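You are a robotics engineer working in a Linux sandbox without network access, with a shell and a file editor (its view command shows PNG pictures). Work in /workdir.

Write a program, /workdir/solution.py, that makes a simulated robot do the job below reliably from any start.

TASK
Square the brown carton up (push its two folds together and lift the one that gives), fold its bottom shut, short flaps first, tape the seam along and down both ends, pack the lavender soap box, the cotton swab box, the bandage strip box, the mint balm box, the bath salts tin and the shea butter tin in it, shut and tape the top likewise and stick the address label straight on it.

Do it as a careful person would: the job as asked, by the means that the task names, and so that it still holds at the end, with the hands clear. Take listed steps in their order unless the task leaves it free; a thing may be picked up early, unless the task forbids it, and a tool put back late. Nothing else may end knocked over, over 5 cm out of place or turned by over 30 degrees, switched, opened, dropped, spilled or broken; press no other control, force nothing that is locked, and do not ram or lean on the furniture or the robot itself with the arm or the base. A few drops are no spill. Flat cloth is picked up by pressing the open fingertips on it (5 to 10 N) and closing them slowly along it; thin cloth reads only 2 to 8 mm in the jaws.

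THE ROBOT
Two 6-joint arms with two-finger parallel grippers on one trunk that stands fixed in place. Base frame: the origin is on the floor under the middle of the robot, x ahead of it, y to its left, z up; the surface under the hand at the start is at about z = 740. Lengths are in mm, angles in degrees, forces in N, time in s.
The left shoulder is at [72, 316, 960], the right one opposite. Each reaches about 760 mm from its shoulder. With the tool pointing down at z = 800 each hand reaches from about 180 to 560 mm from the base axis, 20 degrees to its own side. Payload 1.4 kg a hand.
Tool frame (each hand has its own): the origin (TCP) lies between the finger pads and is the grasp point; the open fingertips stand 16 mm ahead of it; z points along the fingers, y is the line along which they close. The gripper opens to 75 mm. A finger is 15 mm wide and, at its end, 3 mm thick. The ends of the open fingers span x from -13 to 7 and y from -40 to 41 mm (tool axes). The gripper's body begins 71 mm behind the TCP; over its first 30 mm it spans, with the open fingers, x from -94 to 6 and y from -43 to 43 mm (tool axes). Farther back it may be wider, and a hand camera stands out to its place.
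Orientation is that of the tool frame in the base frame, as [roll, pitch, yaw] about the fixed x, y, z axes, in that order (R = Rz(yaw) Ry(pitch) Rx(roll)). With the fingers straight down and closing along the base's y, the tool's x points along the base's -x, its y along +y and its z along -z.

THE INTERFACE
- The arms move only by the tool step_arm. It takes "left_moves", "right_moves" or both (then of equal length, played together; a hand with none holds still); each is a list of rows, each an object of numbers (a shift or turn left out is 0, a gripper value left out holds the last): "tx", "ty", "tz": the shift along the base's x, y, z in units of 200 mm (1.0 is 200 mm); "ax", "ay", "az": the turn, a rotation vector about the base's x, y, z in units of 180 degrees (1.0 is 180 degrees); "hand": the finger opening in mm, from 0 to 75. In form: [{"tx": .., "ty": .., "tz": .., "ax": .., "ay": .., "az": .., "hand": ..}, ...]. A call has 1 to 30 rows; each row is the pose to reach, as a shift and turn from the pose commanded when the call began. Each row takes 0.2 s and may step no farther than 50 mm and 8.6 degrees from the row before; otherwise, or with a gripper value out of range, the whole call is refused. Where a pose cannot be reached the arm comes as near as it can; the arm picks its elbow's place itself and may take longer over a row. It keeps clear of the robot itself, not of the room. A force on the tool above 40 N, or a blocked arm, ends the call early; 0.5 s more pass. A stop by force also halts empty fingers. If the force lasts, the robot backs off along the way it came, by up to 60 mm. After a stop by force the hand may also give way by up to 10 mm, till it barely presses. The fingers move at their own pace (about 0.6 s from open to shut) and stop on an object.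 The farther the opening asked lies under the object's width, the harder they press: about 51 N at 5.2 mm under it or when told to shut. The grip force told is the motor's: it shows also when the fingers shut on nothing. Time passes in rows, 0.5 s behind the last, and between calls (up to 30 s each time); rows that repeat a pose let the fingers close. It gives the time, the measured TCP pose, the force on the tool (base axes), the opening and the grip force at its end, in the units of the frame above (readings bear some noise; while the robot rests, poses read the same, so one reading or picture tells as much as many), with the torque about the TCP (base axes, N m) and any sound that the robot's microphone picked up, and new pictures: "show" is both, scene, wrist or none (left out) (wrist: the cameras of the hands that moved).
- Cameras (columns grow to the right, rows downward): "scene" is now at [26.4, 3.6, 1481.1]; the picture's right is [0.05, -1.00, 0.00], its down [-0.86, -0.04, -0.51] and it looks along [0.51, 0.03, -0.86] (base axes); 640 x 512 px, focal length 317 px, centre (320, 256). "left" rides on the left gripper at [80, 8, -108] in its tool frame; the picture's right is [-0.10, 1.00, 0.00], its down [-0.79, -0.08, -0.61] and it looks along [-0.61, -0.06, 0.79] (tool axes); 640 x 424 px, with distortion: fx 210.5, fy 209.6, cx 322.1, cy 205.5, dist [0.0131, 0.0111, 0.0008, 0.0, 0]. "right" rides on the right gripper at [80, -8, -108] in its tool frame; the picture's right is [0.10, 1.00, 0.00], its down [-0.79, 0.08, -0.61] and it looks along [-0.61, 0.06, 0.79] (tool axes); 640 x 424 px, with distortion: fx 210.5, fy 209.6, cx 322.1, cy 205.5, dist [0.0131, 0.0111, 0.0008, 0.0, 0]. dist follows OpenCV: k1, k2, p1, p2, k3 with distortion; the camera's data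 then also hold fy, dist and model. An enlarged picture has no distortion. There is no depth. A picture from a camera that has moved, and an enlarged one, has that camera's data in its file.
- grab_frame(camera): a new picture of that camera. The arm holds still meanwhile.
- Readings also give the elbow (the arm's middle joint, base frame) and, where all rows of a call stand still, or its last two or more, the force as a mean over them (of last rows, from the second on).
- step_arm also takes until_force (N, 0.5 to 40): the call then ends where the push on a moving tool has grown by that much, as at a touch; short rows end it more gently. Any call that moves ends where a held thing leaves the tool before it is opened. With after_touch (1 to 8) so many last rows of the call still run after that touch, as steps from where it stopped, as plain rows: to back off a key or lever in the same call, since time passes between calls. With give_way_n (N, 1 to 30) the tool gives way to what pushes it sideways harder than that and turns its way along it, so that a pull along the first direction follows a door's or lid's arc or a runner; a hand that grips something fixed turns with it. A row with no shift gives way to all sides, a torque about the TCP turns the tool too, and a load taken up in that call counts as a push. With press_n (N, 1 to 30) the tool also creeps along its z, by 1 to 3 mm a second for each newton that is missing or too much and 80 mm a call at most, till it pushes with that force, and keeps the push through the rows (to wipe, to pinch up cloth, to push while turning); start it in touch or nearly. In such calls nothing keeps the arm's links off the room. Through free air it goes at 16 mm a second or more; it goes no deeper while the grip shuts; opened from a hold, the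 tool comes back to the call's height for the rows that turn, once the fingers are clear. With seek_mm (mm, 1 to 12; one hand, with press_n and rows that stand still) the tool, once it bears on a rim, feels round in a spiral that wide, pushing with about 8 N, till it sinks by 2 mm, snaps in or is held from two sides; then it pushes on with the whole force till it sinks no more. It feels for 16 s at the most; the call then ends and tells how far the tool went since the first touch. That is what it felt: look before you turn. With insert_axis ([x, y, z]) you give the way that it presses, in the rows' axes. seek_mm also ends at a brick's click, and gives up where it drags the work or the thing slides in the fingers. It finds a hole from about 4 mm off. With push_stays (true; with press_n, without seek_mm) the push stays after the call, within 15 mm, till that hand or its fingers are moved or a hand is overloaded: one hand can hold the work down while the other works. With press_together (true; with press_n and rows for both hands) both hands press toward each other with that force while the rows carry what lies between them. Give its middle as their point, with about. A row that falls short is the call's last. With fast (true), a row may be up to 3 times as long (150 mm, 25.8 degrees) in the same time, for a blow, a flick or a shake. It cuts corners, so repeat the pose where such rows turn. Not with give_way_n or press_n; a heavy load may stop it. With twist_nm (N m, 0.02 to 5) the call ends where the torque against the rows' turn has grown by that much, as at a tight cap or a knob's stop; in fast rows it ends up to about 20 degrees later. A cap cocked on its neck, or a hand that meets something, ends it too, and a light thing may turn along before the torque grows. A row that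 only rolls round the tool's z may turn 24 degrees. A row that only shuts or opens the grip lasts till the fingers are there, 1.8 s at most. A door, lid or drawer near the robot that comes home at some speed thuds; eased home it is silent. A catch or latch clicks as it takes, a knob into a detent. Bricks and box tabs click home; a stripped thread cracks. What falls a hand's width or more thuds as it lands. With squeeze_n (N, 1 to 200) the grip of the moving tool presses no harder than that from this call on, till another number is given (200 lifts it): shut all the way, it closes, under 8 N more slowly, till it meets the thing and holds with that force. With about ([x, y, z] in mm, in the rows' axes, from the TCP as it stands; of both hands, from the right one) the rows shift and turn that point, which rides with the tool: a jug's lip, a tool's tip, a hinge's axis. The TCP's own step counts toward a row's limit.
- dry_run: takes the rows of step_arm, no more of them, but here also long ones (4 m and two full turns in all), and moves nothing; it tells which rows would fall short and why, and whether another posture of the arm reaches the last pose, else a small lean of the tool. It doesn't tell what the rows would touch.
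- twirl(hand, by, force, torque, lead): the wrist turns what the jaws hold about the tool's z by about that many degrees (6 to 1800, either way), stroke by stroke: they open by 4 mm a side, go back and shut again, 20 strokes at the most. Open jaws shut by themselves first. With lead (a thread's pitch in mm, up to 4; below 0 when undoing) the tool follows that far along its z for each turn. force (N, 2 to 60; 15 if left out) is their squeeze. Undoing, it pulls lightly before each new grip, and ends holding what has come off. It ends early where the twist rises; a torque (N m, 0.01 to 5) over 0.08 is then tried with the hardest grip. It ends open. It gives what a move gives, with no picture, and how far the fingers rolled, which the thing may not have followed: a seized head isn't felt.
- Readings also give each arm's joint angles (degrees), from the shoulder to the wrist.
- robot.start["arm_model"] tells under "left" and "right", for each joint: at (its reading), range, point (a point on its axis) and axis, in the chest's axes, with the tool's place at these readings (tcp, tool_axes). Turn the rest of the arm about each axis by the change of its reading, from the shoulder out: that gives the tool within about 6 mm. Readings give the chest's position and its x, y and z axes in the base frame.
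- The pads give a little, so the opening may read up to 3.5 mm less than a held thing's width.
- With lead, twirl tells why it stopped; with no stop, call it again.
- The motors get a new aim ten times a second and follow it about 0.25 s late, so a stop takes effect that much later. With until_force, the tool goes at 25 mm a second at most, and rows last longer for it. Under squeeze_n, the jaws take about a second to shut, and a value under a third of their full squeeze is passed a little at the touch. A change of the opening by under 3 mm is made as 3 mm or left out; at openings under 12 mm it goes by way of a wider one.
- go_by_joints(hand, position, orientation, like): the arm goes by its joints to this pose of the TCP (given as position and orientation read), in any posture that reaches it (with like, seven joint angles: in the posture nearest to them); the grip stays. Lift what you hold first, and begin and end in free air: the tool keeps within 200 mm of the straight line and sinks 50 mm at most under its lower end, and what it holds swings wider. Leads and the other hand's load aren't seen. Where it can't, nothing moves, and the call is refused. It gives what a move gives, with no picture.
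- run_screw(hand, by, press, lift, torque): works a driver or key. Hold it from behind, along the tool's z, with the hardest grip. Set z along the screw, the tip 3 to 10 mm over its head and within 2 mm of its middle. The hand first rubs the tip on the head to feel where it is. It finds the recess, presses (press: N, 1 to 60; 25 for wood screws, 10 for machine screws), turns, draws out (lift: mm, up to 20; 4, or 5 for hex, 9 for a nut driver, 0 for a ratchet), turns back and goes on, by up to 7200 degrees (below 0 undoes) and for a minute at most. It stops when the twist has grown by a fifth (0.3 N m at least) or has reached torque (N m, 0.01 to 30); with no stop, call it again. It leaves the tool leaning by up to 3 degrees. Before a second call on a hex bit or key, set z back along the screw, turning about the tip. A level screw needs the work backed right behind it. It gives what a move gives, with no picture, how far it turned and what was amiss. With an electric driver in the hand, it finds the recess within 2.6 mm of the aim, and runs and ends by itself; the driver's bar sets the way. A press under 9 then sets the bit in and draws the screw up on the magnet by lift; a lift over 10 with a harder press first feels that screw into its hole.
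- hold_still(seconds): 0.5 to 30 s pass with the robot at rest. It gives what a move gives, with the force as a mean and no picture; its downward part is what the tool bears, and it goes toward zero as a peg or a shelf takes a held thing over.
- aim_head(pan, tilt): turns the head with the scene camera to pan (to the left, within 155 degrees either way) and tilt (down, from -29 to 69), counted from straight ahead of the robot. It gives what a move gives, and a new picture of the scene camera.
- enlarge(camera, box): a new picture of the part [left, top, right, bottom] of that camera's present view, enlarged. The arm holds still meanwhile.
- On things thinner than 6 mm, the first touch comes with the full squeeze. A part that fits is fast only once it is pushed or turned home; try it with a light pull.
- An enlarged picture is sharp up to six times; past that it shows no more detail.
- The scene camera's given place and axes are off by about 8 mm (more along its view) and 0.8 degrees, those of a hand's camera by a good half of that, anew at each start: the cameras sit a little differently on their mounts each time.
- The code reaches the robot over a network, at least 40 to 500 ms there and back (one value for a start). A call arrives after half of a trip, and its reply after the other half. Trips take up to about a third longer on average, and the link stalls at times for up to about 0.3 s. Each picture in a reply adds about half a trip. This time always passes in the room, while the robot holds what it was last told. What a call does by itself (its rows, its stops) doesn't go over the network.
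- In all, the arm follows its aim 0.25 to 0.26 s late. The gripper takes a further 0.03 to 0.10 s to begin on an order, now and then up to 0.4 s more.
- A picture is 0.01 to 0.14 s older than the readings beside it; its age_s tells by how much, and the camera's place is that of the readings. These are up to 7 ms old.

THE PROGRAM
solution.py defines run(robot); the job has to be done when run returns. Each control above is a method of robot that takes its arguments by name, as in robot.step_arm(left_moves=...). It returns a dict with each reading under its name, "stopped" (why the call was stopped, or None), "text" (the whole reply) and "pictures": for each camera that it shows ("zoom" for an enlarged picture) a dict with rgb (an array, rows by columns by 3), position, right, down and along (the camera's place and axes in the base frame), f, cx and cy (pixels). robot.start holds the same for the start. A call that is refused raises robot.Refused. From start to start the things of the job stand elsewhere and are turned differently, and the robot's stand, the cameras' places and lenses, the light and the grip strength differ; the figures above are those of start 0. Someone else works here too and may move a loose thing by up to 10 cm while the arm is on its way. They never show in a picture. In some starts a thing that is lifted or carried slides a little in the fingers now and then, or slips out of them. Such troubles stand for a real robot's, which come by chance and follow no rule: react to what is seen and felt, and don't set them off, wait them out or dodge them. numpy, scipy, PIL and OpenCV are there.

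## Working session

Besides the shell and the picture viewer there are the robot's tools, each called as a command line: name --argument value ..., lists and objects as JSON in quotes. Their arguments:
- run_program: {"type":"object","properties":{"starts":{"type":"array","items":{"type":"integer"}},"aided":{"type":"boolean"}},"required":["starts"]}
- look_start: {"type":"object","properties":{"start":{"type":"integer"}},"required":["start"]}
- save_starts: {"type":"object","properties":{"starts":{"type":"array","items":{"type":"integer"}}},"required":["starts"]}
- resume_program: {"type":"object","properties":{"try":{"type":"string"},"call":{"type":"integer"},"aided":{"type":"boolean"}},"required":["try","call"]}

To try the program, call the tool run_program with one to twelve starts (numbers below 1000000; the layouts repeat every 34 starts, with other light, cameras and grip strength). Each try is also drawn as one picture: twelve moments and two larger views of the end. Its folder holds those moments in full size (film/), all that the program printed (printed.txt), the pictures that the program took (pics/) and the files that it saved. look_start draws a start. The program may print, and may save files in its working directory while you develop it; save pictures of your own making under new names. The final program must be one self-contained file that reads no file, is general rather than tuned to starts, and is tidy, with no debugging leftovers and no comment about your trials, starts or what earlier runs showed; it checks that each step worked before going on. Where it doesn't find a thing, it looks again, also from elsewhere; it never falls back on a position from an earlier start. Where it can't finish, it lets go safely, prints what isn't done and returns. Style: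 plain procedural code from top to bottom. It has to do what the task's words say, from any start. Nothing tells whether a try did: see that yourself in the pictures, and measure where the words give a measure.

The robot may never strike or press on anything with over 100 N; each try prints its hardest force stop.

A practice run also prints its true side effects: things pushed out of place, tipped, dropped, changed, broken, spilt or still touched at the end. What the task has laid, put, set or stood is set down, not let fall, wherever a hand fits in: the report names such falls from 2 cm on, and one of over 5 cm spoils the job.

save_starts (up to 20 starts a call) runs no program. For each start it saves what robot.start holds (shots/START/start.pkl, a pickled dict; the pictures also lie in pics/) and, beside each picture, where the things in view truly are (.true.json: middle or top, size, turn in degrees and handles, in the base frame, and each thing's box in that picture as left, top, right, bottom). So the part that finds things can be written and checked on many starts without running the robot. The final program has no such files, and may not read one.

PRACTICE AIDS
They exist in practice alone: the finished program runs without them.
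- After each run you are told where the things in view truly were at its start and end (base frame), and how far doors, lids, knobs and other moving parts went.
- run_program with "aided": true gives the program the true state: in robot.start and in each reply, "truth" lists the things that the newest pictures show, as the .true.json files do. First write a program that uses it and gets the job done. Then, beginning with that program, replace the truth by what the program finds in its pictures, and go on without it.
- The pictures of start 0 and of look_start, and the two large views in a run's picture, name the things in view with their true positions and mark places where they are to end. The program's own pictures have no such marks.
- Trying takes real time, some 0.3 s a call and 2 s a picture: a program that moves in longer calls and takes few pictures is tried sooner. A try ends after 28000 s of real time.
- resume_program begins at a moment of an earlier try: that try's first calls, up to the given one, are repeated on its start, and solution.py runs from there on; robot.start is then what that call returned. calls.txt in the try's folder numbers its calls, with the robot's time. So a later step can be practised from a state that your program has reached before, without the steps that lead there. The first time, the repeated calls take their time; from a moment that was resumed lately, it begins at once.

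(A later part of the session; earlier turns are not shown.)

```bash
cd /workdir/src; cat c_vision.py d_calib.py e_things.py
```

```text
# ---------------------------------------------------------------- seeing

def corrected(picture, error):
    """A picture of the head camera with its place (eye) and axes (right, down, along) put right."""
    axes = from_rotvec(error[3:]) @ np.column_stack([picture[k] for k in ('right', 'down', 'along')])
    return {**picture, 'eye': picture['position'] + error[:3], 'axes': axes}


def project(view, points):
    d = (points - view['eye']) @ view['axes']
    return d[..., :2] / d[..., 2:] * view['f'] + [view['cx'] - 0.5, view['cy'] - 0.5]


def sighted(view, pixel, z):
    """The point at height z that a pixel shows."""
    ray = view['axes'] @ vec(pixel[0] + 0.5 - view['cx'], pixel[1] + 0.5 - view['cy'], view['f'])
    return view['eye'] + ray * (z - view['eye'][2]) / ray[2]


def px_per_mm(view, point):
    return view['f'] / ((point - view['eye']) @ view['axes'][:, 2])


def look_wide(robot, pan=0, tilt=56):
    state['now'] = robot.aim_head(pan=pan, tilt=tilt)
    state['wide'] = state['now']['pictures']['scene']
    return corrected(state['wide'], state['camera_error'])


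def look(robot, point, half):
    """An enlarged picture that reaches half mm to either side of a point."""
    wide = corrected(state['wide'], state['camera_error'])
    size = min(half * px_per_mm(wide, point), 319) * vec(1, 0.8)
    middle = np.clip(project(wide, point), size, vec(640, 512) - size)
    reply = robot.enlarge(camera='scene', box=[int(a) for a in (*(middle - size), *(middle + size))])
    looked(reply)  # dbg
    return corrected(reply['pictures']['zoom'], state['camera_error'])


def colours(view, points):
    """The colours that a picture shows at an array (rows, columns, 3) of points."""
    return cv2.remap(view['rgb'], project(view, points).astype('f4'), None, cv2.INTER_LINEAR)


def hsv(rgb):
    """Hue in degrees, saturation and brightness from 0 to 1."""
    return cv2.cvtColor(rgb.astype('f4') / 255, cv2.COLOR_RGB2HSV).transpose(2, 0, 1)


def patch(centre, yaw, length, width, step=2.0):
    """A level grid of points about a centre."""
    u, v = frame(yaw)
    a, b = (np.arange(-size / 2, size / 2 + 0.01, step) for size in (length, width))
    return centre + a[:, None, None] * u + b[None, :, None] * v


def ring(*corners):
    return list(zip(corners, corners[1:] + corners[:1]))


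def rectangle(length, width, z, along=0.0, across=0.0):
    return ring(*[(along + a * length / 2, across + b * width / 2, z) for a, b in ((-1, -1), (1, -1), (1, 1), (-1, 1))])


def circle(radius, z, along=0.0, across=0.0):
    return ring(*[(along + 1.02 * radius * cs(a)[0], across + 1.02 * radius * cs(a)[1], z) for a in range(0, 360, 30)])


def edge_scores(view, image, pieces, places, yaw, reach):
    """For each place of a thing, how clearly the picture shows its edges there, from 0 to 1."""
    points = pieces @ rot(Z, yaw).T
    ends = project(view, points[:, [0, -1]] + places.mean(0))
    across = (ends[:, 1] - ends[:, 0])[:, ::-1] * vec(1, -1)
    across *= reach / np.linalg.norm(across, axis=1, keepdims=True)
    pixels = project(view, places[:, None, None] + points)
    sides = [cv2.remap(image, (pixels + s * across[:, None]).reshape(len(places), -1, 2).astype('f4'), None,
                       cv2.INTER_LINEAR, borderMode=cv2.BORDER_REPLICATE) for s in (-1, 1)]
    contrast = np.linalg.norm((sides[0] - sides[1]).reshape(*pixels.shape[:3], 3).mean(2), axis=2)
    return (contrast / (contrast + 0.15)).mean(1)


def fit_edges(view, edges, place, yaw, mm, deg):
    """Slides a thing's edges by up to mm (one figure, or one for x and y each) and turns them by up to deg about a guess,
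    till they lie on those in the picture. Gives place, yaw and score."""
    pieces = []
    for a, b in np.array(edges, float):
        n = int(np.ceil(norm(b - a) / 45))
        pieces += list(np.linspace(a, b, 6 * n + 2)[1:-1].reshape(n, 6, 3))
    pieces, place, mm = np.array(pieces), level(place, 0), mm * np.ones(2)
    per_mm, scale = np.degrees(1 / np.linalg.norm(pieces[..., :2], axis=2).max()), px_per_mm(view, place + pieces.mean((0, 1)))
    picture, best = np.log(view['rgb'].astype('f4') + 12), [(0, place, yaw)]
    for step, keep in ((4, 5), (1.4, 2), (0.5, 1)):
        blur = max(0.8, 0.45 * step * scale)
        image, found = cv2.GaussianBlur(picture, (0, 0), blur), []
        grid = np.stack(np.meshgrid(*[step * np.arange(-n, n + 1) for n in np.ceil(mm / step - 0.2)], 0), -1).reshape(-1, 3)
        for _, p, a in best:
            for turn in np.linspace(-deg, deg, 2 * int(deg / step / per_mm + 0.9) + 1):
                scores = edge_scores(view, image, pieces, p + grid, a + turn, 1.5 * blur)
                found += [(float(scores[i]), p + grid[i], a + turn) for i in np.argsort(-scores)[:12]]
        best = []
        for f in sorted(found, key=lambda f: -f[0]):
            if len(best) < keep and all(norm(f[1] - b[1]) + abs(f[2] - b[2]) / per_mm > 2.5 * step for b in best):
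                best.append(f)
        mm, deg = step * (mm > 0), step * per_mm * (deg > 0)
    return best[0][1], best[0][2], best[0][0]


# ---------------------------------------------------------------- calibration

TABLE_DEPTH, TABLE_WIDTH = 860.0, 1196.0
FINGER = np.array([(x, y, z) for z, xs, ys in ((16, (-4.5, 6), (0, 3.3)), (-14, (-32, 5.3), (0, 8))) for x in xs for y in ys])
# The left hand's poses in front of the head camera (place, lean, bearing, roll); the right hand's mirror them.
SHOWS = ((470, 440, 930, 85, -30, 45), (300, 200, 1080, 85, -30, 45), (220, 200, 930, 65, -60, 45),
         (380, 0, 930, 85, -60, 45), (380, -100, 930, 85, -90, 45), (220, -100, 1080, 85, -120, 0),
         (300, -100, 930, 65, -120, 0), (220, 0, 930, 65, -120, 0), (220, 100, 930, 65, -90, 0),
         (220, 100, 1080, 65, -90, 0), (470, 440, 1000, 65, -30, -90), (380, 440, 1000, 45, -30, -90))
# What to expect of the head camera's error and of each arm's, and by how much they may differ from that.
USUAL = np.r_[np.zeros(6), [0, 0.7, 0, 0, 0, 0, 0, 0, -3, 0, -1.3, 0, 0.75] * 2]
SPREAD = np.r_[5, 5, 8, 0.6, 0.6, 0.6, [0.7, 0.7, 0.7, 2, 2, 3, 7, 1.5, 1, 0.2, 0.3, 0.1, 0.15] * 2]


def table_edges(left, near, far):
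    """Each edge of the table: the way across it, the way along it, where it lies, and its two ends."""
    right = left - TABLE_WIDTH
    return (Y, X, left, near, far), (Y, X, right, near, far), (X, Y, near, right, left), (X, Y, far, right, left)


def find_table_edges(view, table, reach):
    """Pixels on the table's edges, each with the number of its edge."""
    seen = []
    for i, (across, along, offset, first, last) in enumerate(table_edges(*table)):
        piece = [(TABLE * Z - 60 * along, TABLE * Z + 60 * along)]
        for s in np.linspace(first + 80, last - 80, 7):
            place, _, score = fit_edges(view, piece, offset * across + s * along, 0, reach * across[:2], 0)
            if score > 0.5:
                seen.append((i, project(view, level(place, TABLE))))
    return seen


def finger_marks(target, opening):
    p, R = target
    return np.array([p + R @ vec(-2, s * (opening / 2 + 2), 6) for s in (-1, 1)])


def find_fingers(view, target, opening, reach):
    """The pixels of the two finger marks, found by the fingers' outlines; None where these do not show."""
    outlines = []
    for s in (-1, 1):
        points = target[0] + (FINGER + opening / 2 * Y) * vec(1, s, 1) @ target[1].T
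        pixels = project(view, points)
        hull = cv2.convexHull(pixels.astype('f4'), returnPoints=False).ravel()
        outlines.append(np.array([(points[i], points[j]) for i, j in ring(*hull)
                                  if min(i, j) < 4 and norm(pixels[i] - pixels[j]) > 2.5 * px_per_mm(view, points[0])]))
    centre, seen = level(target[0], 0), []
    place, turn, _ = fit_edges(view, np.vstack(outlines) - centre, centre, 0, reach, 6)
    for outline, mark in zip(outlines, finger_marks(target, opening)):
        foot = level(mark, 0)
        found, _, score = fit_edges(view, outline - foot, place + rot(Z, turn) @ (foot - centre), turn, 4, 3)
        if score < 0.66:
            return None
        seen.append(project(view, level(found, mark[2])))
    return np.array(seen)


def fit_errors(wide, shows):
    """Finds the errors of the head camera and of both arms from the table's edges and the pictures of the fingers.
    Gives the least number of pictures of one hand that agree with them."""
    def arm(x, hand):
        return x[6:19] if hand == 'left' else x[19:32]

    def misfit(x):
        rows = []
        for hand, q, opening, picture, seen in fingers:
            view, target = corrected(picture, x[:6]), chain(hand, q, arm(x, hand))[4:]
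            a, b = (project(view, finger_marks(target, opening)) - seen) / px_per_mm(view, target[0])
            rows += [*(a + b) / 1.5, *(a - b) / 0.55]
        view, edges = corrected(wide, x[:6]), table_edges(*x[32:])
        rows += [(sighted(view, pixel, TABLE) @ edges[i][0] - edges[i][2]) / (1.0 if i < 2 else 3.0) for i, pixel in table]
        return np.r_[rows, (x[:32] - USUAL) / SPREAD]
    middle = fit_edges(wide, rectangle(TABLE_DEPTH, TABLE_WIDTH, TABLE), vec(720, 0), 0, 150, 0)[0]
    x = np.r_[USUAL, middle[1] + TABLE_WIDTH / 2, middle[0] - TABLE_DEPTH / 2, middle[0] + TABLE_DEPTH / 2]
    for reach in (36, 8):
        table = find_table_edges(corrected(wide, x[:6]), x[32:], reach + 8)
        fingers = [(hand, q, opening, picture, find_fingers(corrected(picture, x[:6]), chain(hand, q, arm(x, hand))[4:], opening, reach))
                   for hand, q, opening, picture in shows]
        fingers = [f for f in fingers if f[-1] is not None]
        for loss in ('soft_l1', 'cauchy'):
            x = least_squares(misfit, x, loss=loss, f_scale=2, x_scale=np.r_[SPREAD, 5, 5, 5], max_nfev=25).x
    state.update(camera_error=x[:6], errors={hand: arm(x, hand) for hand in SIDE})
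    agree = np.abs(misfit(x)[:4 * len(fingers)]).reshape(-1, 4).max(1) < 4
    say('errors', x[:6], x[6:19], x[19:32], x[32:], len(table))  # dbg
    return min(sum(ok for ok, f in zip(agree, fingers) if f[0] == hand) for hand in SIDE)


def calibrate(robot):
    """The motors' readings and the head camera's given place are both off: the camera watches the open fingers to put that right."""
    park(robot)
    wide, shows = look_wide(robot), []
    for lift in (0, 25):
        for hand, s in SIDE.items():
            for x, y, z, lean, yaw, roll in SHOWS:
                target = tip_pose(vec(x, s * y, z + lift), slant(lean, s * yaw) @ rot(Z, s * roll))
                move(robot, **{hand: target}, mm=45, deg=8, rest=2, grips={hand: 75})
                shows.append((hand, motor_angles(hand), gap(hand), look(robot, pose(hand)[0], 110)))
            park(robot, hand)
        if fit_errors(wide, shows) >= 7:
            return
    raise Trouble('the head camera does not make out the fingers')


# ---------------------------------------------------------------- finding things

BOARD, FEEDER_TOP, GUN_LEVEL = TABLE + 9, TABLE + 84, TABLE + 38
LABEL = (114, 76)
# Each item: its size, its range of hues, and the saturation that it has at least.
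ITEMS = {'lavender soap box': ((75, 50, 28), (250, 320), 0.25), 'cotton swab box': ((75, 50, 30), (178, 225), 0.3),
         'bandage strip box': ((70, 45, 26), (15, 43), 0.75), 'mint balm box': ((70, 40, 34), (105, 165), 0.45),
         'bath salts tin': ((46, 46, 48), (-40, 15), 0.3), 'shea butter tin': ((50, 50, 34), (42, 72), 0.65)}
LENGTH, WIDTH, FLAP = 224, 154, 76
BOTTOM_UP, UPRIGHT = 172, 98
# The carton's shapes. Lying: its size along u, along v and upward. Standing: the height of the upper flaps' hinges,
# and the angles of the short and the long flaps.
LYING = {'flat': (382, 248, 8), 'tube': (222, 248, 158), 'one end shut': (222, 174, 158)}
OPEN, CREASED, FOLDED, SHUT = (0, 0), (70, 0), (90, 51), (90, 90)
# How clearly the edges of each shape show in a picture.
CLEAR = {'flat': 0.48, 'tube': 0.65, 'one end shut': 0.62, OPEN: 0.62, CREASED: 0.6, FOLDED: 0.52, SHUT: 0.58}


def search(robot, what, finder, centre, half):
    """Looks about a place till the finder makes the thing out; each time it looks farther round, and with the head turned."""
    for pan, more in ((None, 0), (None, 100), (12, 160), (-12, 160)):
        if pan is not None:
            look_wide(robot, pan, 60)
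        found = finder(look(robot, centre, half + more), more)
        if pan is not None:
            look_wide(robot)
        if found is not None:
            return found
    raise Trouble(f'{what} is not to be seen')


def colour_share(view, points, hues, saturation):
    """For each point, how well it has the given colour, from 0 to 1."""
    h, s, _ = hsv(colours(view, points))
    return ((h - hues[0]) % 360 < hues[1] - hues[0]) * np.clip(s / saturation, 0, 1) ** 3


def colour_spots(view, centre, half, hues, saturation):
    """The three places about a centre where a colour stands out most."""
    grid = patch(centre, 0, 2 * half, 2 * half)
    share = colour_share(view, grid, hues, saturation)
    spots = cv2.GaussianBlur(share, (0, 0), 7) - cv2.GaussianBlur(share, (0, 0), 25)
    peaks = (spots == cv2.dilate(spots, np.ones((21, 21)))) & (spots > 0.1)
    return grid[peaks][np.argsort(-spots[peaks])[:3]]


def solid(view, box, size, floor):
    """The edges of a box or tin that the camera can see, those of its top first."""
    foot = np.array(circle(size[0] / 2, floor) if size[0] == size[1] else rectangle(*size[:2], floor))
    eye, rise = (view['eye'] - level(box[0], 0)) @ rot(Z, box[1]), size[2] * Z
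    faces = [size[2] > 20 and unit(np.cross(b - a, rise)) @ unit(eye - a) > 0.06 for a, b in foot]
    return [*(foot + rise), *foot[faces], *[(a, a + rise) for i, (a, _) in enumerate(foot) if faces[i] != faces[i - 1]]]


def item_in(view, name, centre, half, least=0.52):
    """Place and yaw of an item that stands within half mm of a centre, or None."""
    size, hues, saturation = ITEMS[name]
    fits = []
    for seed in colour_spots(view, level(centre, BOARD + 0.6 * size[2]), half, hues, saturation):
        for guess, turn in [(0, 0)] if size[0] == size[1] else [(yaw, 15) for yaw in range(0, 180, 30)]:
            place, yaw, score = fit_edges(view, solid(view, (seed, guess), size, BOARD), seed, guess, 28, turn)
            share = np.mean([colour_share(view, patch(level(place, BOARD + h * size[2]), yaw, 0.7 * size[0], 0.7 * size[1]), hues, saturation)
                             for h in (0.2, 0.9)])
            fits.append((score * min(1, 0.7 + share), place, yaw, share))
    score, place, yaw, share = max(fits, key=lambda f: f[0], default=(0, None, None, 0))
    noted(name, place, yaw, score, share)  # dbg
    return (place, yaw) if score > least and share > 0.04 else None


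def find_item(robot, name, near, half):
    return search(robot, 'the ' + name, lambda view, more: item_in(view, name, near, half + more), level(near, BOARD + 30), half + 40)


def find_label(robot, near, half):
    """Place and yaw of the label on its feeder."""
    def finder(view, more):
        place, yaw, score = fit_edges(view, rectangle(*LABEL, FEEDER_TOP), near, 0, half + more, 12)
        _, saturation, _ = hsv(colours(view, patch(level(place, FEEDER_TOP), yaw, LABEL[0] - 10, LABEL[1] - 10)))
        noted('address label', place, yaw - 90, score)  # dbg
        return (level(place, FEEDER_TOP), yaw) if score > 0.75 and np.median(saturation) < 0.2 else None
    return search(robot, 'the label', finder, level(near, FEEDER_TOP), half + 80)


GUN_EDGES = rectangle(125, 22, GUN_LEVEL + 17, 2.5) + circle(53, GUN_LEVEL + 24, 129, 27) + circle(36, GUN_LEVEL + 24, 129, 27)


def handle_shows(view, gun):
    """Whether the free end of the gun's red handle is just where it should be."""
    red = [colour_share(view, patch(spot(gun, along, 0, 17), gun[1], length, 14), (-20, 15), 0.5).mean() for along, length in ((-35, 36), (-98, 16))]
    say('  handle', *red)  # dbg
    return red[0] > 0.75 and red[1] < 0.3


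def find_gun(robot, near, yaw):
    """Place of the middle of the gun's handle, and the bearing from there to its head."""
    def finder(view, more):
        place, turn, score = fit_edges(view, GUN_EDGES, near, yaw, 50 + more / 1.5, 12 + more / 4)
        red = colour_share(view, patch(level(place, GUN_LEVEL + 17), turn, 90, 12), (-20, 15), 0.5).mean()
        noted('red tape gun', place + rot(Z, turn) @ vec(93, 17, 0), turn, score, red)  # dbg
        return (level(place, GUN_LEVEL), turn) if score > 0.55 and red > 0.5 else None
    return search(robot, 'the tape gun', finder, level(near, GUN_LEVEL) + 70 * frame(yaw)[0], 210)


def carton_edges(view, box, shape):
    if shape == 'flat':
        slots = [((x, 50 * end, TABLE + 8), (x, 122 * end, TABLE + 8)) for x in (-40, -34) for end in (-1, 1)]
        return solid(view, box, LYING[shape], TABLE) + slots
    if shape in LYING:
        return solid(view, box, LYING[shape], TABLE)
    height, (short, long) = shape
    edges = solid(view, box, (LENGTH, WIDTH, height), TABLE)
    hinges, edges = edges[:4], edges[4:]
    for (a, b), angle, lower in zip(hinges, (long, short) * 2, (0, 4) * 2):
        a, b = a + 4 * unit(b - a) - lower * Z, b - 4 * unit(b - a) - lower * Z
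        flap = FLAP * (cs(angle)[0] * Z + cs(angle)[1] * unit(np.cross(Z, b - a)))
        edges += [(a, b)] * (angle > 30) + [(a, a + flap), (a + flap, b + flap), (b + flap, b)] * (angle < 65)
    return edges


def carton_in(view, shape, box, mm, deg, shear=0.0):
    """The carton's place and yaw near a guess, and how well the shape fits. Shear shifts its back wall along u."""
    for reach in ((mm, deg), (4, 2)):
        edges = np.array(carton_edges(view, box, shape))
        edges[..., 0] += shear * (edges[..., 2] - TABLE if shape in LYING else edges[..., 1]) / WIDTH
        place, yaw, score = fit_edges(view, edges, *box, *reach)
        box = level(place, TABLE), yaw
    return box, score


def find_carton(robot, *shapes, mm=50, deg=16):
    """Looks where the carton has got to and which of some shapes it has, and keeps both in mind."""
    def merit(fit):
        return fit[1] / CLEAR[fit[2] if fit[2] in LYING else fit[2][1]]

    def finder(view, more):
        fits = [(*carton_in(view, shape, state['carton'], mm + more / 2, deg + more / 5, shear), shape)
                for shape in shapes for shear in ((0,) if shape in LYING else (0, 8))]
        best = max(fits, key=merit)
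        noted(best[2], *best[0], merit(best), *[merit(f) for f in fits if f[2] != best[2]])  # dbg
        return (best[0], best[2]) if merit(best) > 0.7 else None
    shapes = shapes or (state['shape'],)
    height = max(LYING[shape][2] if shape in LYING else shape[0] + FLAP for shape in shapes)
    state['carton'], state['shape'] = search(robot, 'the carton', finder, spot(state['carton'], height=height / 2), 220 + mm)
    return state['carton']


def tape_shows(robot):
    """Whether both edges of the tape show all along the seam and down the left end."""
    box, top = state['carton'], TABLE + state['shape'][0] + 2
    view = look(robot, level(box[0], top - 40), 200)
    stretches = [((along - 20, top), (along + 20, top)) for along in range(-88, 89, 44)] + [((-112, top - 14), (-112, top - 44))]
    scores = [fit_edges(view, [[(along, across, z) for along, z in ends] for across in (-24, 24)], *box, 5, 0)[2] for ends in stretches]
    say('  tape', 100 * np.array(scores))  # dbg
    return min(scores) > 0.35


def doubt(box, what):
    """A thing is not to be seen where it was. Unless it was found there again after the last such doubt, it has been moved."""
    if not close_to(box, state['doubted'], 4, 5):
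        state['doubted'] = box
        raise Mishap(f'{what} has been moved')
```

```bash
cd /workdir/src; cat f_square.py g_shut.py i_turn.py
```

```text
# ---------------------------------------------------------------- squaring the carton up and turning it over

def leaning(hand, yaw, lean):
    """Fingers that point down and lean out to the hand's own side of the carton, the camera toward the robot."""
    v = frame(yaw)[1]
    return rot(v, -SIDE[hand] * lean) @ tool_axes(-Z, -v)


def slide_flat(robot):
    """Slides the flat carton under two fingertips to where both its folds have room."""
    def press(hand, t, height, down, drag=0):
        place = spot(partway(box, goal, t), 3 - 90 * SIDE[hand], -25, 12 + height)
        return pushing(hand, place, leaning(hand, -90, 35), drag * unit(goal[0] - box[0]) - down * Z)
    label = state['label'][0]
    goal = vec(min(490, label[0] + 15), label[1] + 418, TABLE), -90
    for _ in range(4):
        box = state['carton']
        if close_to(box, goal, 14, 4):
            return
        move_both(robot, press, [(0, 170, 0), (0, 30, 0)], grips={'left': 0, 'right': 0})
        move_both(robot, press, [(0, -2, 0), (0, -2, 6)], mm=8)
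        move_both(robot, press, [(t, -2, 6, 5) for t in np.linspace(0, 1, 5)] + [(1, -2, 6, 3)], mm=12, rest=1)
        hands('dragged')  # dbg
        move_both(robot, press, [(1, -3, 0), (1, 50, 0)], mm=12)
        park(robot)
        state['carton'] = goal
        find_carton(robot, mm=130, deg=28)
    raise Trouble('the flat carton does not slide')


def open_tube(robot):
    """Pushes the two folds together, lifts the right one and bends the tube past square, so that it springs back to square."""
    def left(off, height, lean, down=0, push=0, slide=0):
        return pushing('left', spot(box, slide - 191 - off, 0, height), leaning('left', box[1], lean), push * u - down * Z)

    def right(angle, push, slide=0, off=0, down=0):
        along = 35 + slide + off + 154 * cs(angle)[0] + np.interp(angle, [0, 90, 135], [2, 5, 24])
        height = 154 * cs(angle)[1] + np.interp(angle, [0, 40, 90, 135], [low, -8, -18, -16])
        way = -rot(v, -angle * np.interp(angle, [90, 135], [0.2, 0.45])) @ u
        return pushing('right', spot(box, along, 0, height), leaning('right', box[1], np.interp(angle, [10, 60], [6, 20])), push * way - down * Z)

    def expect_span(length, what):
        say('  span', norm(tip('left') - tip('right')), length)  # dbg
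        if abs(norm(tip('left') - tip('right')) - length) > 24:
            move(robot, left=left(6, 0, 22), right=right(3, 2), mm=8)
            raise Mishap(what)
    slide_flat(robot)
    box, low, shift = state['carton'], -3, 115
    u, v = frame(box[1])
    move(robot, left=[left(6, h, 22) for h in (120, 20)], right=[up(right(0, 0, off=12), h) for h in (125, 25)], grips={'left': 0, 'right': 0})
    move(robot, left=[left(6, 0, 22), left(6, -2, 22, 6)], right=[right(0, 0, off=12, down=f) for f in (0, 6)], mm=6, rest=1)
    low = np.clip(tip('right')[2] - TABLE + 1, -6, 4)
    hands('down'); say(low)  # dbg
    move(robot, right=[up(right(0, 0, off=12), 1), right(0, 3, -8)], mm=6)
    move(robot, left=left(6, -1, 22, 5, 23), right=right(0, 24, -8, down=2), mm=6, rest=1)
    hands('squeezed')  # dbg
    expect_span(354, 'the fingertips have missed the folds')
    move(robot, right=right(9, 24, -8), mm=3, rest=1)
    hands('9')  # dbg
    stages = ((20, 19), (35, 11), (50, 7), (68, 5))
    move(robot, left=[left(6, -1, 22, 5, f) for _, f in stages], right=[right(a, f, -8) for a, f in stages], mm=7, rest=1)
    hands('68')  # dbg
    expect_span(312, 'the carton tilts but does not open')
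    see('68')  # dbg
    move(robot, left=[left(4, 14, 22, 0, 4), left(0, 14, 30, 0, 4, 0.6 * shift), left(0, 14, 55, 0, 4, shift)],
         right=[right(68, 4, -6), right(68, 4, 0.6 * shift), right(72, 4, shift)], mm=10, deg=4, rest=1)
    move(robot, left=left(2, 9, 55, 0, 6, shift), right=[right(a, 6, shift) for a in (75, 90, 105)], mm=8, rest=1)
    move(robot, right=[right(a, 7, shift) for a in (120, 135)], mm=8, rest=1)
    hands('135'); see('135')  # dbg
    wait(robot, 8)
    move(robot, left=left(8, 10, 55, slide=shift), right=[right(120, 3, shift), right(100, 0, shift, 4), right(85, 0, shift, 20)], mm=10)
    move(robot, left=[left(40, 30, 55, slide=shift), left(110, 200, 40, slide=shift)], right=up(right(85, 0, shift, 60), 130))
    park(robot)
    state['carton'] = spot(box, shift - 77), box[1]


def stand_up(robot, goal):
    """The left hand takes the lying carton by its upper near flap and stands it on its far end, at the goal."""
    box, depth = state['carton'], min(LYING[state['shape']][1], 246)
    edges = (spot(box, 0, depth / 2), box[1]), (spot(goal, 8, -80), goal[1])

    def hold(t, turn, tool_turn, back=0, lift=0):
        edge, yaw = partway(*edges, t)
        u, v = frame(yaw)
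        R = rot(u, -tool_turn) @ tool_axes(u + v, -u)
        return edge + rot(u, -turn) @ ((22 - depth) * v + 154 * Z - 15 * u) - back * R[:, 2] + lift * Z, R
    move(robot, left=[hold(0, 0, 24, 70, 70), hold(0, 0, 14, 55, 4)], grips={'left': 50}, rest=1)
    move(robot, left=hold(0, 0, 14, 0, 4), mm=12, rest=1)
    hands('at flap', ['left'])  # dbg
    pinch_flap(robot, 30)
    hands('gripped', ['left']); see('gripped')  # dbg
    way = [hold(min(1, 1.4 * t), 86 * t, max(14, 86 * t), 0, 28 * min(1, 4 * t, 4.3 - 4 * t)) for t in np.linspace(0.1, 1, 10)]
    move(robot, left=way, mm=15, deg=4)
    move(robot, left=hold(1, 90, 86, 0, -5), mm=6, rest=1)
    state['carton'] = goal
    hands('down', ['left']); see('down')  # dbg
    grip(robot, 'left', 40)
    move(robot, left=hold(1, 90, 86, 70), mm=15)
    park(robot, 'left')


def closing_place():
    """Where the carton stands best for shutting it, clear of the card, the boards and the table's edge."""
    label = state['label'][0]
    return vec(np.clip(470, label[0] - 100, label[0] - 5), max(-30, label[1] + 342), TABLE), -66


# ---------------------------------------------------------------- folding the flaps

def lid_of(above=0):
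    """The standing carton's place at the level of its upper hinges, and its yaw."""
    return spot(state['carton'], height=state['shape'][0] + above), state['carton'][1]


def crease_short_flaps(robot):
    """Bends both short flaps well in at once, so that the carton stays put and they stay leaning in."""
    lid = lid_of()
    u, v = frame(lid[1])

    def push(hand, angle):
        inward, (c, s) = SIDE[hand] * u, cs(angle)
        place = lid[0] - 4 * Z - 110 * inward + np.interp(angle, [30, 90], [62, 54]) * (c * Z + s * inward) + 5 * (s * Z - c * inward)
        return tip_pose(place, tool_axes(cs(32)[1] * inward - cs(32)[0] * Z + 0.25 * v, -inward))
    move(robot, **{hand: [up(push(hand, -25), 60), push(hand, -20)] for hand in SIDE}, grips={'left': 0, 'right': 0})
    for angles in ((-5, 8, 18), (28, 40), (52, 64), (78, 92), (106, 118)):
        lead(robot, **{hand: [push(hand, angle) for angle in angles] for hand in SIDE}, mm=8)
    hands('creased'); see('creased')  # dbg
    wait(robot, 6)
    move(robot, **{hand: [push(hand, angle) for angle in (100, 70, 40)] + [up(push(hand, 40), 90)] for hand in SIDE}, mm=20)
    park(robot)


def fold_long_flaps(robot):
    """The right hand's sloping side holds down what is folded, while the left takes each long flap by its end and rolls it in."""
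    lid = lid_of()
    u, v = frame(lid[1])

    def press(above, across=22, along=0):
        R = tool_axes(cs(50)[0] * rot(Z, -6) @ -u - cs(50)[1] * Z, Z)
        return tip_pose(spot(lid, along, across, above), R, vec(-51, 0, -20))

    def flap(side, angle, back=0, down=0):
        turn, (c, s) = rot(u, side * angle), cs(30 if side > 0 else 21)
        R = turn @ tool_axes(c * u - s * Z, -Z)
        return spot(lid, -98, side * 75, -down) + turn @ (56 * Z) - back * R[:, 2], R
    near, far = -1, 1
    move(robot, right=[press(160), press(100)], left=[flap(near, 0, 90, -90), flap(near, 0, 50)], grips={'left': 40})
    move(robot, right=press(25), left=flap(near, 0), mm=12, rest=1)
    pinch_flap(robot, 35)
    move(robot, right=press(-12), mm=6, rest=1)
    hands('pressed'); see('pressed')  # dbg
    move(robot, left=[flap(near, angle, down=3) for angle in np.linspace(0, 48, 7)], mm=6, deg=4, rest=1)
    hands('near 48'); see('near 48')  # dbg
    move(robot, right=press(75), mm=12)
    move(robot, left=[flap(near, angle, down=4) for angle in np.linspace(48, 76, 4)], right=press(75, -35, 30), mm=10, deg=4, rest=1)
    move(robot, right=press(8, -35, 30), mm=8, rest=1)
    hands('taken'); see('taken')  # dbg
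    grip(robot, 'left', 12)
    move(robot, left=flap(near, 76, 45, 4), mm=10)
    move(robot, right=press(-5, -35, 30), mm=6, rest=1)
    move(robot, left=[flap(near, 50, 70, -20), flap(far, 0, 70, -10), flap(far, 0, 45)], grips={'left': 40})
    move(robot, left=flap(far, 0), mm=12, rest=1)
    pinch_flap(robot, 35)
    hands('far gripped'); see('far gripped')  # dbg
    move(robot, left=[flap(far, angle, down=3) for angle in np.linspace(0, 60, 7)], mm=6, deg=4, rest=20)
    hands('far 60'); see('far 60')  # dbg
    move(robot, right=press(70, -35, 30), mm=12)
    move(robot, right=press(70, 0, 35), grips={'right': 44}, rest=1)
    move(robot, right=press(28, 0, 35), mm=8, rest=1)
    grip(robot, 'left', 12)
    move(robot, left=flap(far, 60, 45, 3), mm=10)
    move(robot, right=press(-8, 0, 35), mm=6, rest=1)
    hands('both flat'); see('both flat')  # dbg
    wait(robot, 6)
    move(robot, right=press(100, 0, 35), left=up(flap(far, 60, 70), 80), mm=15)
    park(robot)


def twist(robot, goal):
    """Turns and shifts the standing carton between two fingertips that bear on the middles of its end walls."""
    box, height = state['carton'], state['shape'][0]

    def touch(hand, t, off, above=-30, push=0):
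        now, s = partway(box, goal, t), SIDE[hand]
        u, v = frame(now[1])
        R = rot(v, -18) @ tool_axes(-Z, -v) if hand == 'left' else rot(u, 28) @ tool_axes(-Z, -u)
        return pushing(hand, spot(now, -s * (118 + off), 0, height + above), R, s * push * u)
    move_both(robot, touch, [(0, 30, 120), (0, 22)], grips={'left': 0, 'right': 0}, mm=25)
    move_both(robot, touch, [(t, 0, -30, 4 if height == BOTTOM_UP else 7) for t in np.linspace(0, 1, 6)], mm=7, rest=2)
    hands('twisted')  # dbg
    move_both(robot, touch, [(1, 22)], mm=10)
    move_both(robot, touch, [(1, 30, 120)], mm=25)
    park(robot)
    state['carton'] = goal


def bring_to(robot, goal, mm=15, deg=4):
    for _ in range(3):
        if close_to(state['carton'], goal, mm, deg):
            return
        twist(robot, goal)
        find_carton(robot)
        say('goal', *goal)  # dbg
    if not close_to(state['carton'], goal, 2 * mm, 2 * deg):
        raise Trouble('the carton does not slide')


def taping_place():
    place = closing_place()[0]
    return place, np.interp(place[1], [-30, 25], [-38, -30])


# ---------------------------------------------------------------- turning the carton upright

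def tip_over(robot):
    """Both hands squeeze the end walls and tip the carton away from the robot onto its side."""
    def between_hands(x):
        place = vec(x, np.interp(label[1], [-500, -400, -315], [-68, 15, 80]), TABLE)
        return place, bearing(place - 60 * X) - 90

    def squeeze(hand, t, off, lift=0, push=0):
        middle, yaw = partway(*ends, t)
        (u, v), inward = frame(yaw), SIDE[hand] * frame(yaw)[0]
        R = tool_axes(cs(77)[0] * rot(u, -20 - 90 * t) @ v + cs(77)[1] * inward, inward)
        place = middle + (np.dot(cs(90 * t), (134, 131)) + lift) * Z - (110 + off) * inward
        return pushing(hand, place - 6 * R[:, 0], R, push * inward)
    label = state['label'][0]
    bring_to(robot, between_hands(closing_place()[0][0]))
    box, goal = state['carton'], between_hands(min(435, label[0] - 12))
    ends = (spot(box, 0, -52), box[1]), (spot(goal, 0, 47), goal[1])
    move_both(robot, squeeze, [(0, 40, 130), (0, 25)], grips={'left': 40, 'right': 40}, rest=1)
    move_both(robot, squeeze, [(0, 6), (0, 3, 0, 8)], mm=6, rest=2)
    hands('squeezed'); see('squeezed')  # dbg
    move_both(robot, squeeze, [(t, 3, 16, 8) for t in np.linspace(0, 1, 13)], mm=12, deg=4)
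    move_both(robot, squeeze, [(1, 3, -3, 8)], mm=5, rest=2)
    state['carton'] = goal
    hands('down'); see('down')  # dbg
    move_both(robot, squeeze, [(1, 6, -3), (1, 14), (0.8, 22)], mm=8, deg=4)
    move_both(robot, squeeze, [(0.5, 35, 10), (0.2, 45, 60)])
    park(robot)


def packing_place():
    """Near the things to pack, and broadside to the left shoulder."""
    label = state['label'][0]
    place = vec(max(350, label[0] - 130), label[1] + 465, TABLE)
    return place, bearing(place - arm_base('left', AS_READ)[0]) - 90


def carry(robot, goal):
    """Slides the open carton along the table, a hand on each short flap."""
    def hold(hand, t, above):
        now = partway(box, goal, t)
        return spot(now, -110 * SIDE[hand], 0, UPRIGHT + FLAP - 4 + above), slant(22, now[1] + 90)
    for _ in range(3):
        box = state['carton']
        if close_to(box, goal, 15, 5):
            return
        move_both(robot, hold, [(0, 80), (0, 40)], grips={'left': 50, 'right': 50})
        move_both(robot, hold, [(0, -18)], mm=12, rest=1)
        move_both(robot, hold, [(0, -18)], grips={'left': 0, 'right': 0}, squeeze_n=20, rest=7)
        move_both(robot, hold, [(t, -15) for t in np.linspace(0, 1, 6)], mm=10, deg=3, rest=2)
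        hands('carried')  # dbg
        move_both(robot, hold, [(1, -18)], grips={'left': 40, 'right': 40}, rest=4)
        move_both(robot, hold, [(1, 70)], mm=20)
        park(robot)
        state['carton'] = goal
        find_carton(robot)
        say('goal', *goal)  # dbg
    if not close_to(state['carton'], goal, 30, 10):
        raise Trouble('the open carton does not slide')
```

```bash
cd /workdir/src; cat h_tape.py k_label.py
```

```text
# ---------------------------------------------------------------- taping

# In the gun's axes: x from the handle to the head, z upward as it lies.
ROLLER, GUN_MIDDLE, GUN_WEIGHT = vec(235, -34, 0), vec(108, 16, 0), 4.2
HUB = np.array([edge for radius in (36, 52) for edge in circle(radius, 28, 77, -27)[3:9]])[..., [0, 2, 1]]


def gun_hold(origin, G, flipped, weight=GUN_WEIGHT, force=np.zeros(3)):
    """The command for the right hand on the gun's handle, under the gun's weight and a force on its roller.
    Flipped: with the hand's camera toward the gun's head, which is how it can tape."""
    target = origin + G @ vec(52 if flipped else 25, 0, -4), G @ tool_axes(-Z, X if flipped else -X)
    return braced('right', target, [(origin + G @ GUN_MIDDLE, -weight * Z), (origin + G @ ROLLER, force)])


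def over_gun(gun, flipped, height, weight=0):
    return gun_hold(gun[0] + height * Z, rot(Z, gun[1]), flipped, weight)


def holds_gun():
    return 'flipped' in state and 16 < gap('right') < 28


def hub_place(robot):
    """Where the right hand's camera sees the tape roll, in the plane of the finger pads."""
    picture = robot.grab_frame(camera='right')['pictures']['right']
    p, R = chain('right', motor_angles('right'), AS_READ)[4:]
    pads = R @ np.column_stack([X, -Z, Y])
    view = {**picture, 'eye': (picture['position'] - p) @ pads, 'axes': pads.T @ corrected(picture, np.zeros(6))['axes']}
    fit = max((fit_edges(view, HUB + side * Z, vec(0, -12), 0, vec(24, 32), 0) for side in (-4, 0, 4)), key=lambda fit: fit[2])
    say('  hub', fit[0][:2], fit[2])  # dbg
    return fit[0]


def check_gun(robot):
    if not holds_gun() or state['flipped'] and norm(hub_place(robot) - state['hub']) > 14:
        raise Mishap('the tape gun has slid in the fingers')


def take_gun(robot, flipped):
    gun = state['gun']
    move(robot, right=[over_gun(gun, flipped, 130), over_gun(gun, flipped, 55)], grips={'right': 56}, rest=1)
    if not handle_shows(look(robot, gun[0], 120), gun):
        doubt(gun, 'the tape gun')
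    move(robot, right=over_gun(gun, flipped, 0), mm=12, rest=1)
    grip(robot, 'right', 0, squeeze_n=200)
    state['flipped'] = flipped
    if not holds_gun():
        raise Mishap('the fingers have missed the handle')
    state.setdefault('gun home', gun)
    if flipped:
        state['hub'] = hub_place(robot)
    move(robot, right=[over_gun(gun, flipped, height, GUN_WEIGHT) for height in (3, 45)], mm=12, rest=1)
    check_gun(robot)


def lay_gun(robot):
    """Brings the gun over its place and lowers it in steps till the board bears it, for it may hang low in the fingers."""
    gun, flipped = state['gun'], state['flipped']
    if pose('right')[0][2] > gun[0][2] + 60:
        move(robot, right=over_gun(gun, flipped, 190 if flipped else 110, GUN_WEIGHT), mm=22, deg=5.5)
    for height in range(46, 3, -7):
        move(robot, right=over_gun(gun, flipped, height, GUN_WEIGHT), mm=16, rest=1)
        say('   lay', height, pose('right')[0][2] - gun[0][2] + 4 - height)  # dbg
        if pose('right')[0][2] > gun[0][2] + height + 4:
            break
    else:
        move(robot, right=over_gun(gun, flipped, 0), mm=8, rest=2)
    del state['flipped']
    grip(robot, 'right', 56)
    move(robot, right=over_gun(gun, flipped, 80), mm=20)
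    park(robot, 'right')


def turning_place():
    """Where the gun can lie crosswise on its board, so that the hand can take it the other way round."""
    label, yaw = state['label']
    return level(label + rot(Z, yaw) @ vec(-142, 143, 0), GUN_LEVEL), yaw - 90


def shift_gun(robot, place, mm, deg):
    """Looks for the gun and lays it on a place, unless it lies that near to it."""
    for _ in range(3):
        state['gun'] = find_gun(robot, *state['gun'])
        if close_to(state['gun'], place, mm, deg):
            return
        take_gun(robot, False)
        move(robot, right=over_gun(state['gun'], False, 110, GUN_WEIGHT), mm=15)
        state['gun'] = place
        lay_gun(robot)
    raise Trouble('the tape gun does not stay where it is laid')


def hold_flaps(robot, top):
    """The left hand's open fingertips press both long flaps shut, near their left end."""
    place, R = spot(top, -74), slant(30, top[1])
    move(robot, left=[tip_pose(place + h * Z, R) for h in (130, 60)], grips={'left': 58})
    move(robot, left=[pushing('left', place + h * Z, R, -f * Z) for h, f in ((35, 0), (20, 6), (5, 12))], mm=7)
    felt = bear_down(robot, 'left', place, R, 16)
    hands('holding', ['left']); see('holding')  # dbg
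    if felt[2] > place[2] + 12:
        raise Mishap('the flaps do not close')


def tape_seam(robot):
    """Rolls the tape up the right end, along the seam and down the left end, and tips the gun onto its blade.
    The roller feels for each face; the left hand holds the carton all the while."""
    top = lid_of(2)
    u, v = frame(top[1])
    axes, trim = np.column_stack([u, v, Z]), np.zeros(3)

    def roller():
        p, R = pose('right')
        return (p + R @ tool_axes(-Z, X).T @ (ROLLER - vec(52, 0, -4)) - top[0]) @ axes

    def command(along, above, lean, force_u=0, force_z=0):
        G = rot(v, -lean) @ np.column_stack([-Z, u, -v])
        return gun_hold(top[0] + axes @ (vec(along, 0, above) + trim) - G @ ROLLER, G, True, force=force_u * u + force_z * Z)

    def roll(*way, free=(0, 1, 0), mm=8):
        move(robot, right=[command(*w) for w in way], mm=mm, deg=3, rest=1)
        trim[:] = np.clip(trim + 0.7 * vec(*free) * (vec(way[-1][0], 0, way[-1][1]) - roller()), -15, 15)
        say('   roller', way[-1], roller(), trim)  # dbg
        return roller()

    def up_right_end():
        state['heard'] = ''
        roll((150, -56, 0), mm=15, free=(1, 1, 1))
        roll((140, -56, 0), free=(1, 1, 1))
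        wall = roll((122, -56, 0, 4))[0]
        wall = roll((wall, -56, 0, 7))[0]
        if abs(wall - 120) > 16:
            raise Mishap('the roller has missed the end of the carton')
        roll((wall, -15, 0, 7, -2))
        if 'rip' not in state['heard']:
            raise Mishap('the tape has not caught')
        for above in range(-6, 35, 5):
            along, _, face = roll((wall - 3, above, 0, 2.5, -2))
            if along < wall - 9:
                break
        along, _, face = roll((along, face - 3, 0, 2, 8))
        face = roll((along - 6, face, 0, 2, 9))[2]
        if abs(face - 9) > 16:
            raise Mishap('the roller has missed the top of the carton')
        return wall, face

    def along_seam(wall, face):
        roll((wall - 70, face, 0, 2, 9), free=(1, 1, 0))
        roll((wall - 114, face, 5, 2, 9), free=(1, 1, 0))
        move(robot, left=[up(pose('left'), h) for h in (0, 25)], mm=12)
        move(robot, left=[tip_pose(spot(top, -90, 60, 35), slant(45, -65)), tip_pose(aside + 12 * Z, R)], grips={'left': 0}, mm=20)
        move(robot, left=tip_pose(aside - 2 * Z, R), mm=6)
        aside[:] = bear_down(robot, 'left', aside, R, 20)
        hands('aside'); see('aside', top[0], 180)  # dbg
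        face = roll((-30, face, 20, 2, 9), (-60, face, 40, 2, 9), free=(1, 1, 0))[2]
        return wall / 2 - 186, roll((-85, face, 54, 2, 9), free=(1, 1, 0))[2]

    def down_left_end(end, face):
        roll((end + 26, face, 54, 2, 8), free=(1, 1, 0))
        for along in end + vec(20, 15, 10, 5, 0):
            if roll((along, face, 54, 1, 6))[2] < face - 8:
                break
        roll((end, face - 14, 54, 0, 2), (end - 2, face - 24, 54, 0, 1), free=(0, 1, 1))
        move(robot, left=pushing('left', aside, R, -20 * Z - 4 * u), mm=6)
        end = roll((end, face - 24, 54, -4, 1), free=(0, 1, 1))[0]
        roll((end, face - 24, 54, -7, 1))
        roll((end, face - 40, 54, -7, 2), (end, face - 70, 52, -7, 2))
        state['heard'] = ''
        for lean in (44, 37, 30, 23):
            roll((end, face - 70, lean, -5, 0))
            if 'snap' in state['heard']:
                break
    aside, R = spot(top, -40, 63), slant(55, -82)
    move(robot, right=over_gun(state['gun'], True, 190, GUN_WEIGHT), mm=15, rest=2)
    hold_flaps(robot, top)
    move(robot, right=[command(180, 90, 0), command(180, 20, 0)], mm=20, deg=5, rest=1)
    try:
        check_gun(robot)
        down_left_end(*along_seam(*up_right_end()))
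    finally:
        along, _, above = roller()
        clear, lean = np.clip(along + 50 * np.sign(along) * (above < 0), -180, 180), 35 * (along < -40)
        move(robot, right=command(clear, above + 10, lean), mm=8)
        move(robot, right=[command(clear, 50, lean), command(max(clear, -60), 70, 5)], mm=20, deg=5)
        move(robot, left=[up(pose('left'), h) for h in (0, 25)], mm=10)
        move(robot, left=[(pose('left')[0] + 90 * Z + 80 * Y, pose('left')[1]), PARK['left']])


def tape_once(robot):
    bring_to(robot, taping_place())
    shift_gun(robot, turning_place(), 30, 20)
    take_gun(robot, True)
    tape_seam(robot)
    lay_gun(robot)


# ---------------------------------------------------------------- labelling

def label_hold(label, lean, along=0, above=0, back=0):
    """The right hand's pose with the near end of a label between its fingers, which close from above and below.
    Lean: by how much they point down, and by how much they tilt to the side."""
    u, v = frame(label[1])
    R = rot(v, lean[0]) @ rot(u, lean[1]) @ slant(90, label[1] + 9) @ rot(Z, -90)
    return spot(label, along - 55, -4, above) - back * R[:, 2], R


def least_lean(label, least, *ways):
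    leans = [(pitch, tilt) for tilt in (0, 3, 6, 9, 12) for pitch in range(least, 41, 2)]
    return next((lean for lean in leans if all(margin('right', label_hold(label, lean, *way)) > 1.6 for way in ways)), (36, 6))


def white_share(view, points):
    _, saturation, brightness = hsv(colours(view, points))
    return np.mean((saturation < 0.25) & (brightness > 0.55))


def take_label(robot):
    """Pinches the end of the label that stands out from the feeder, and peels it off."""
    for _ in range(3):
        label = state['label'] = find_label(robot, state['label'][0], 30)
        lean = least_lean(label, 8, (0, 0), (-30, 0), (0, 20))
        along, above = 37 * (vec(1, 0) + vec(-1, 1) * cs(lean[0]))
        low = min(above, 21 * cs(lean[0])[0] + 16 * cs(lean[0])[1] - 12)
        move(robot, right=[label_hold(label, (40, 0), -40, 130), label_hold(label, lean, -36, low)], grips={'right': 42}, rest=1)
        if white_share(look(robot, label[0], 120), patch(spot(label, 25), label[1], 56, 68)) > 0.6:
            lead(robot, 8, right=label_hold(label, lean, 0, low), mm=10, rest=2)
            see('at label', label[0], 110)  # dbg
            lead(robot, 8, right=label_hold(label, lean, along, above), mm=5, rest=5, grips={'right': 0}, squeeze_n=40)
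            hands('label', ['right']); say(lean); see('pinched', label[0], 110)  # dbg
            move(robot, right=[label_hold(label, lean, 0, above + h) for h in (20, 50, 110)], mm=8)
            move(robot, right=label_hold((label[0] + 170 * Y, label[1] - 20), (25, 0), 0, 140), mm=25, rest=1)
            if white_share(look(robot, label[0], 120), patch(spot(label, 20, -10), label[1], 50, 40)) < 0.3:
                return
        else:
            move(robot, right=label_hold(label, (40, 0), -40, 130))
        park(robot, 'right')
    raise Trouble('the label does not come off its feeder')


def label_on_top(robot, guess, length):
    """Place and yaw of the label on the carton, from so much of its length as lies flat; None if it does not show."""
    a, b = LABEL[0] / 2, LABEL[1] / 2
    edges = ring((a - length, -b, guess[0][2]), (a, -b, guess[0][2]), (a, b, guess[0][2]), (a - length, b, guess[0][2]))
    view = look(robot, guess[0], 130)
    place, yaw, score = fit_edges(view, edges[:4 if length == LABEL[0] else 3], *guess, 25, 20)
    found = level(place, guess[0][2]), yaw
    white = white_share(view, patch(spot(found, 20), yaw, 60, 60))
    noted('address label', place, yaw - 90, score, white)  # dbg
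    return found if score > 0.55 and white > 0.6 else None


def label_place(robot):
    """The middle of the near long flap, and the bearing from there to the carton's left end."""
    box = find_carton(robot, mm=30, deg=10)
    return spot(box, 0, -31, UPRIGHT + 2), box[1] + 180


def stick_label(robot):
    """Lays the label down from its far end, holds it while the right hand lets go, and then dabs it on all over."""
    def finger(along, across, above, force=0):
        return pushing('left', spot(goal, along, across, above), slant(28, -50), -force * Z)

    def dab(along, across):
        move(robot, left=[finger(along, across, 14), finger(along, across, 0), finger(along, across, 0, 9)], mm=8, rest=3)

    def lift():
        move(robot, left=[up(pose('left'), h) for h in (0, 14)], mm=8)
    find_carton(robot, (UPRIGHT, SHUT))
    bring_to(robot, (closing_place()[0], -122), 25, 4)
    take_label(robot)
    goal = held = label_place(robot)
    lean = least_lean(goal, 18, (0, 10), (0, 14, 50), (14, 70))
    lowering = [(14, 75), (12, 45), (4, 25), (0, 4 + lean[0] / 3)]
    for last in (False, False, True):
        move(robot, right=[label_hold(held, lean, 14, 130), label_hold(held, lean, *lowering[0])], mm=25, deg=6, rest=1)
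        lead(robot, 8, right=[label_hold(held, lean, *way) for way in lowering], mm=8, rest=2)
        seen = label_on_top(robot, goal, 76)
        if seen is None:
            raise Trouble('the label is no longer in the fingers')
        if last or close_to(seen, goal, 9, 3):
            break
        move(robot, right=[label_hold(held, lean, *way) for way in lowering[::-1] + [(30, 100)]], mm=8)
        move(robot, right=label_hold((held[0] - 150 * Y, held[1] - 20), lean, 30, 130), mm=25)
        goal = label_place(robot)
        turn = goal[1] - seen[1]
        held = goal[0] + rot(Z, turn) @ (held[0] - seen[0]), held[1] + turn
    goal = seen
    move(robot, left=[finger(40, 0, above) for above in (130, 30)], grips={'left': 0})
    dab(40, 0)
    lift()
    dab(10, 0)
    hands('held'); see('held', goal[0], 130)  # dbg
    grip(robot, 'right', 8)
    move(robot, right=[label_hold(held, lean, 0, 10, 18), label_hold(held, lean, 0, 14, 50)], mm=5)
    see('let go', goal[0], 130)  # dbg
    move(robot, right=label_hold(held, lean, 0, 70, 60))
    park(robot, 'right')
    for along, across in ((-10, 0), (-38, 0), *[(along, across) for along in (-42, 0, 42) for across in (-22, 22)]):
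        lift()
        dab(along, across)
    lift()
    park(robot, 'left')
    goal = label_place(robot)
    seen = label_on_top(robot, goal, LABEL[0])
    say('label', DBG['truth'].get('address label'), creases())  # dbg
    if seen is None or not close_to(seen, goal, 25, 7):
        raise Trouble('the label does not lie straight')
```

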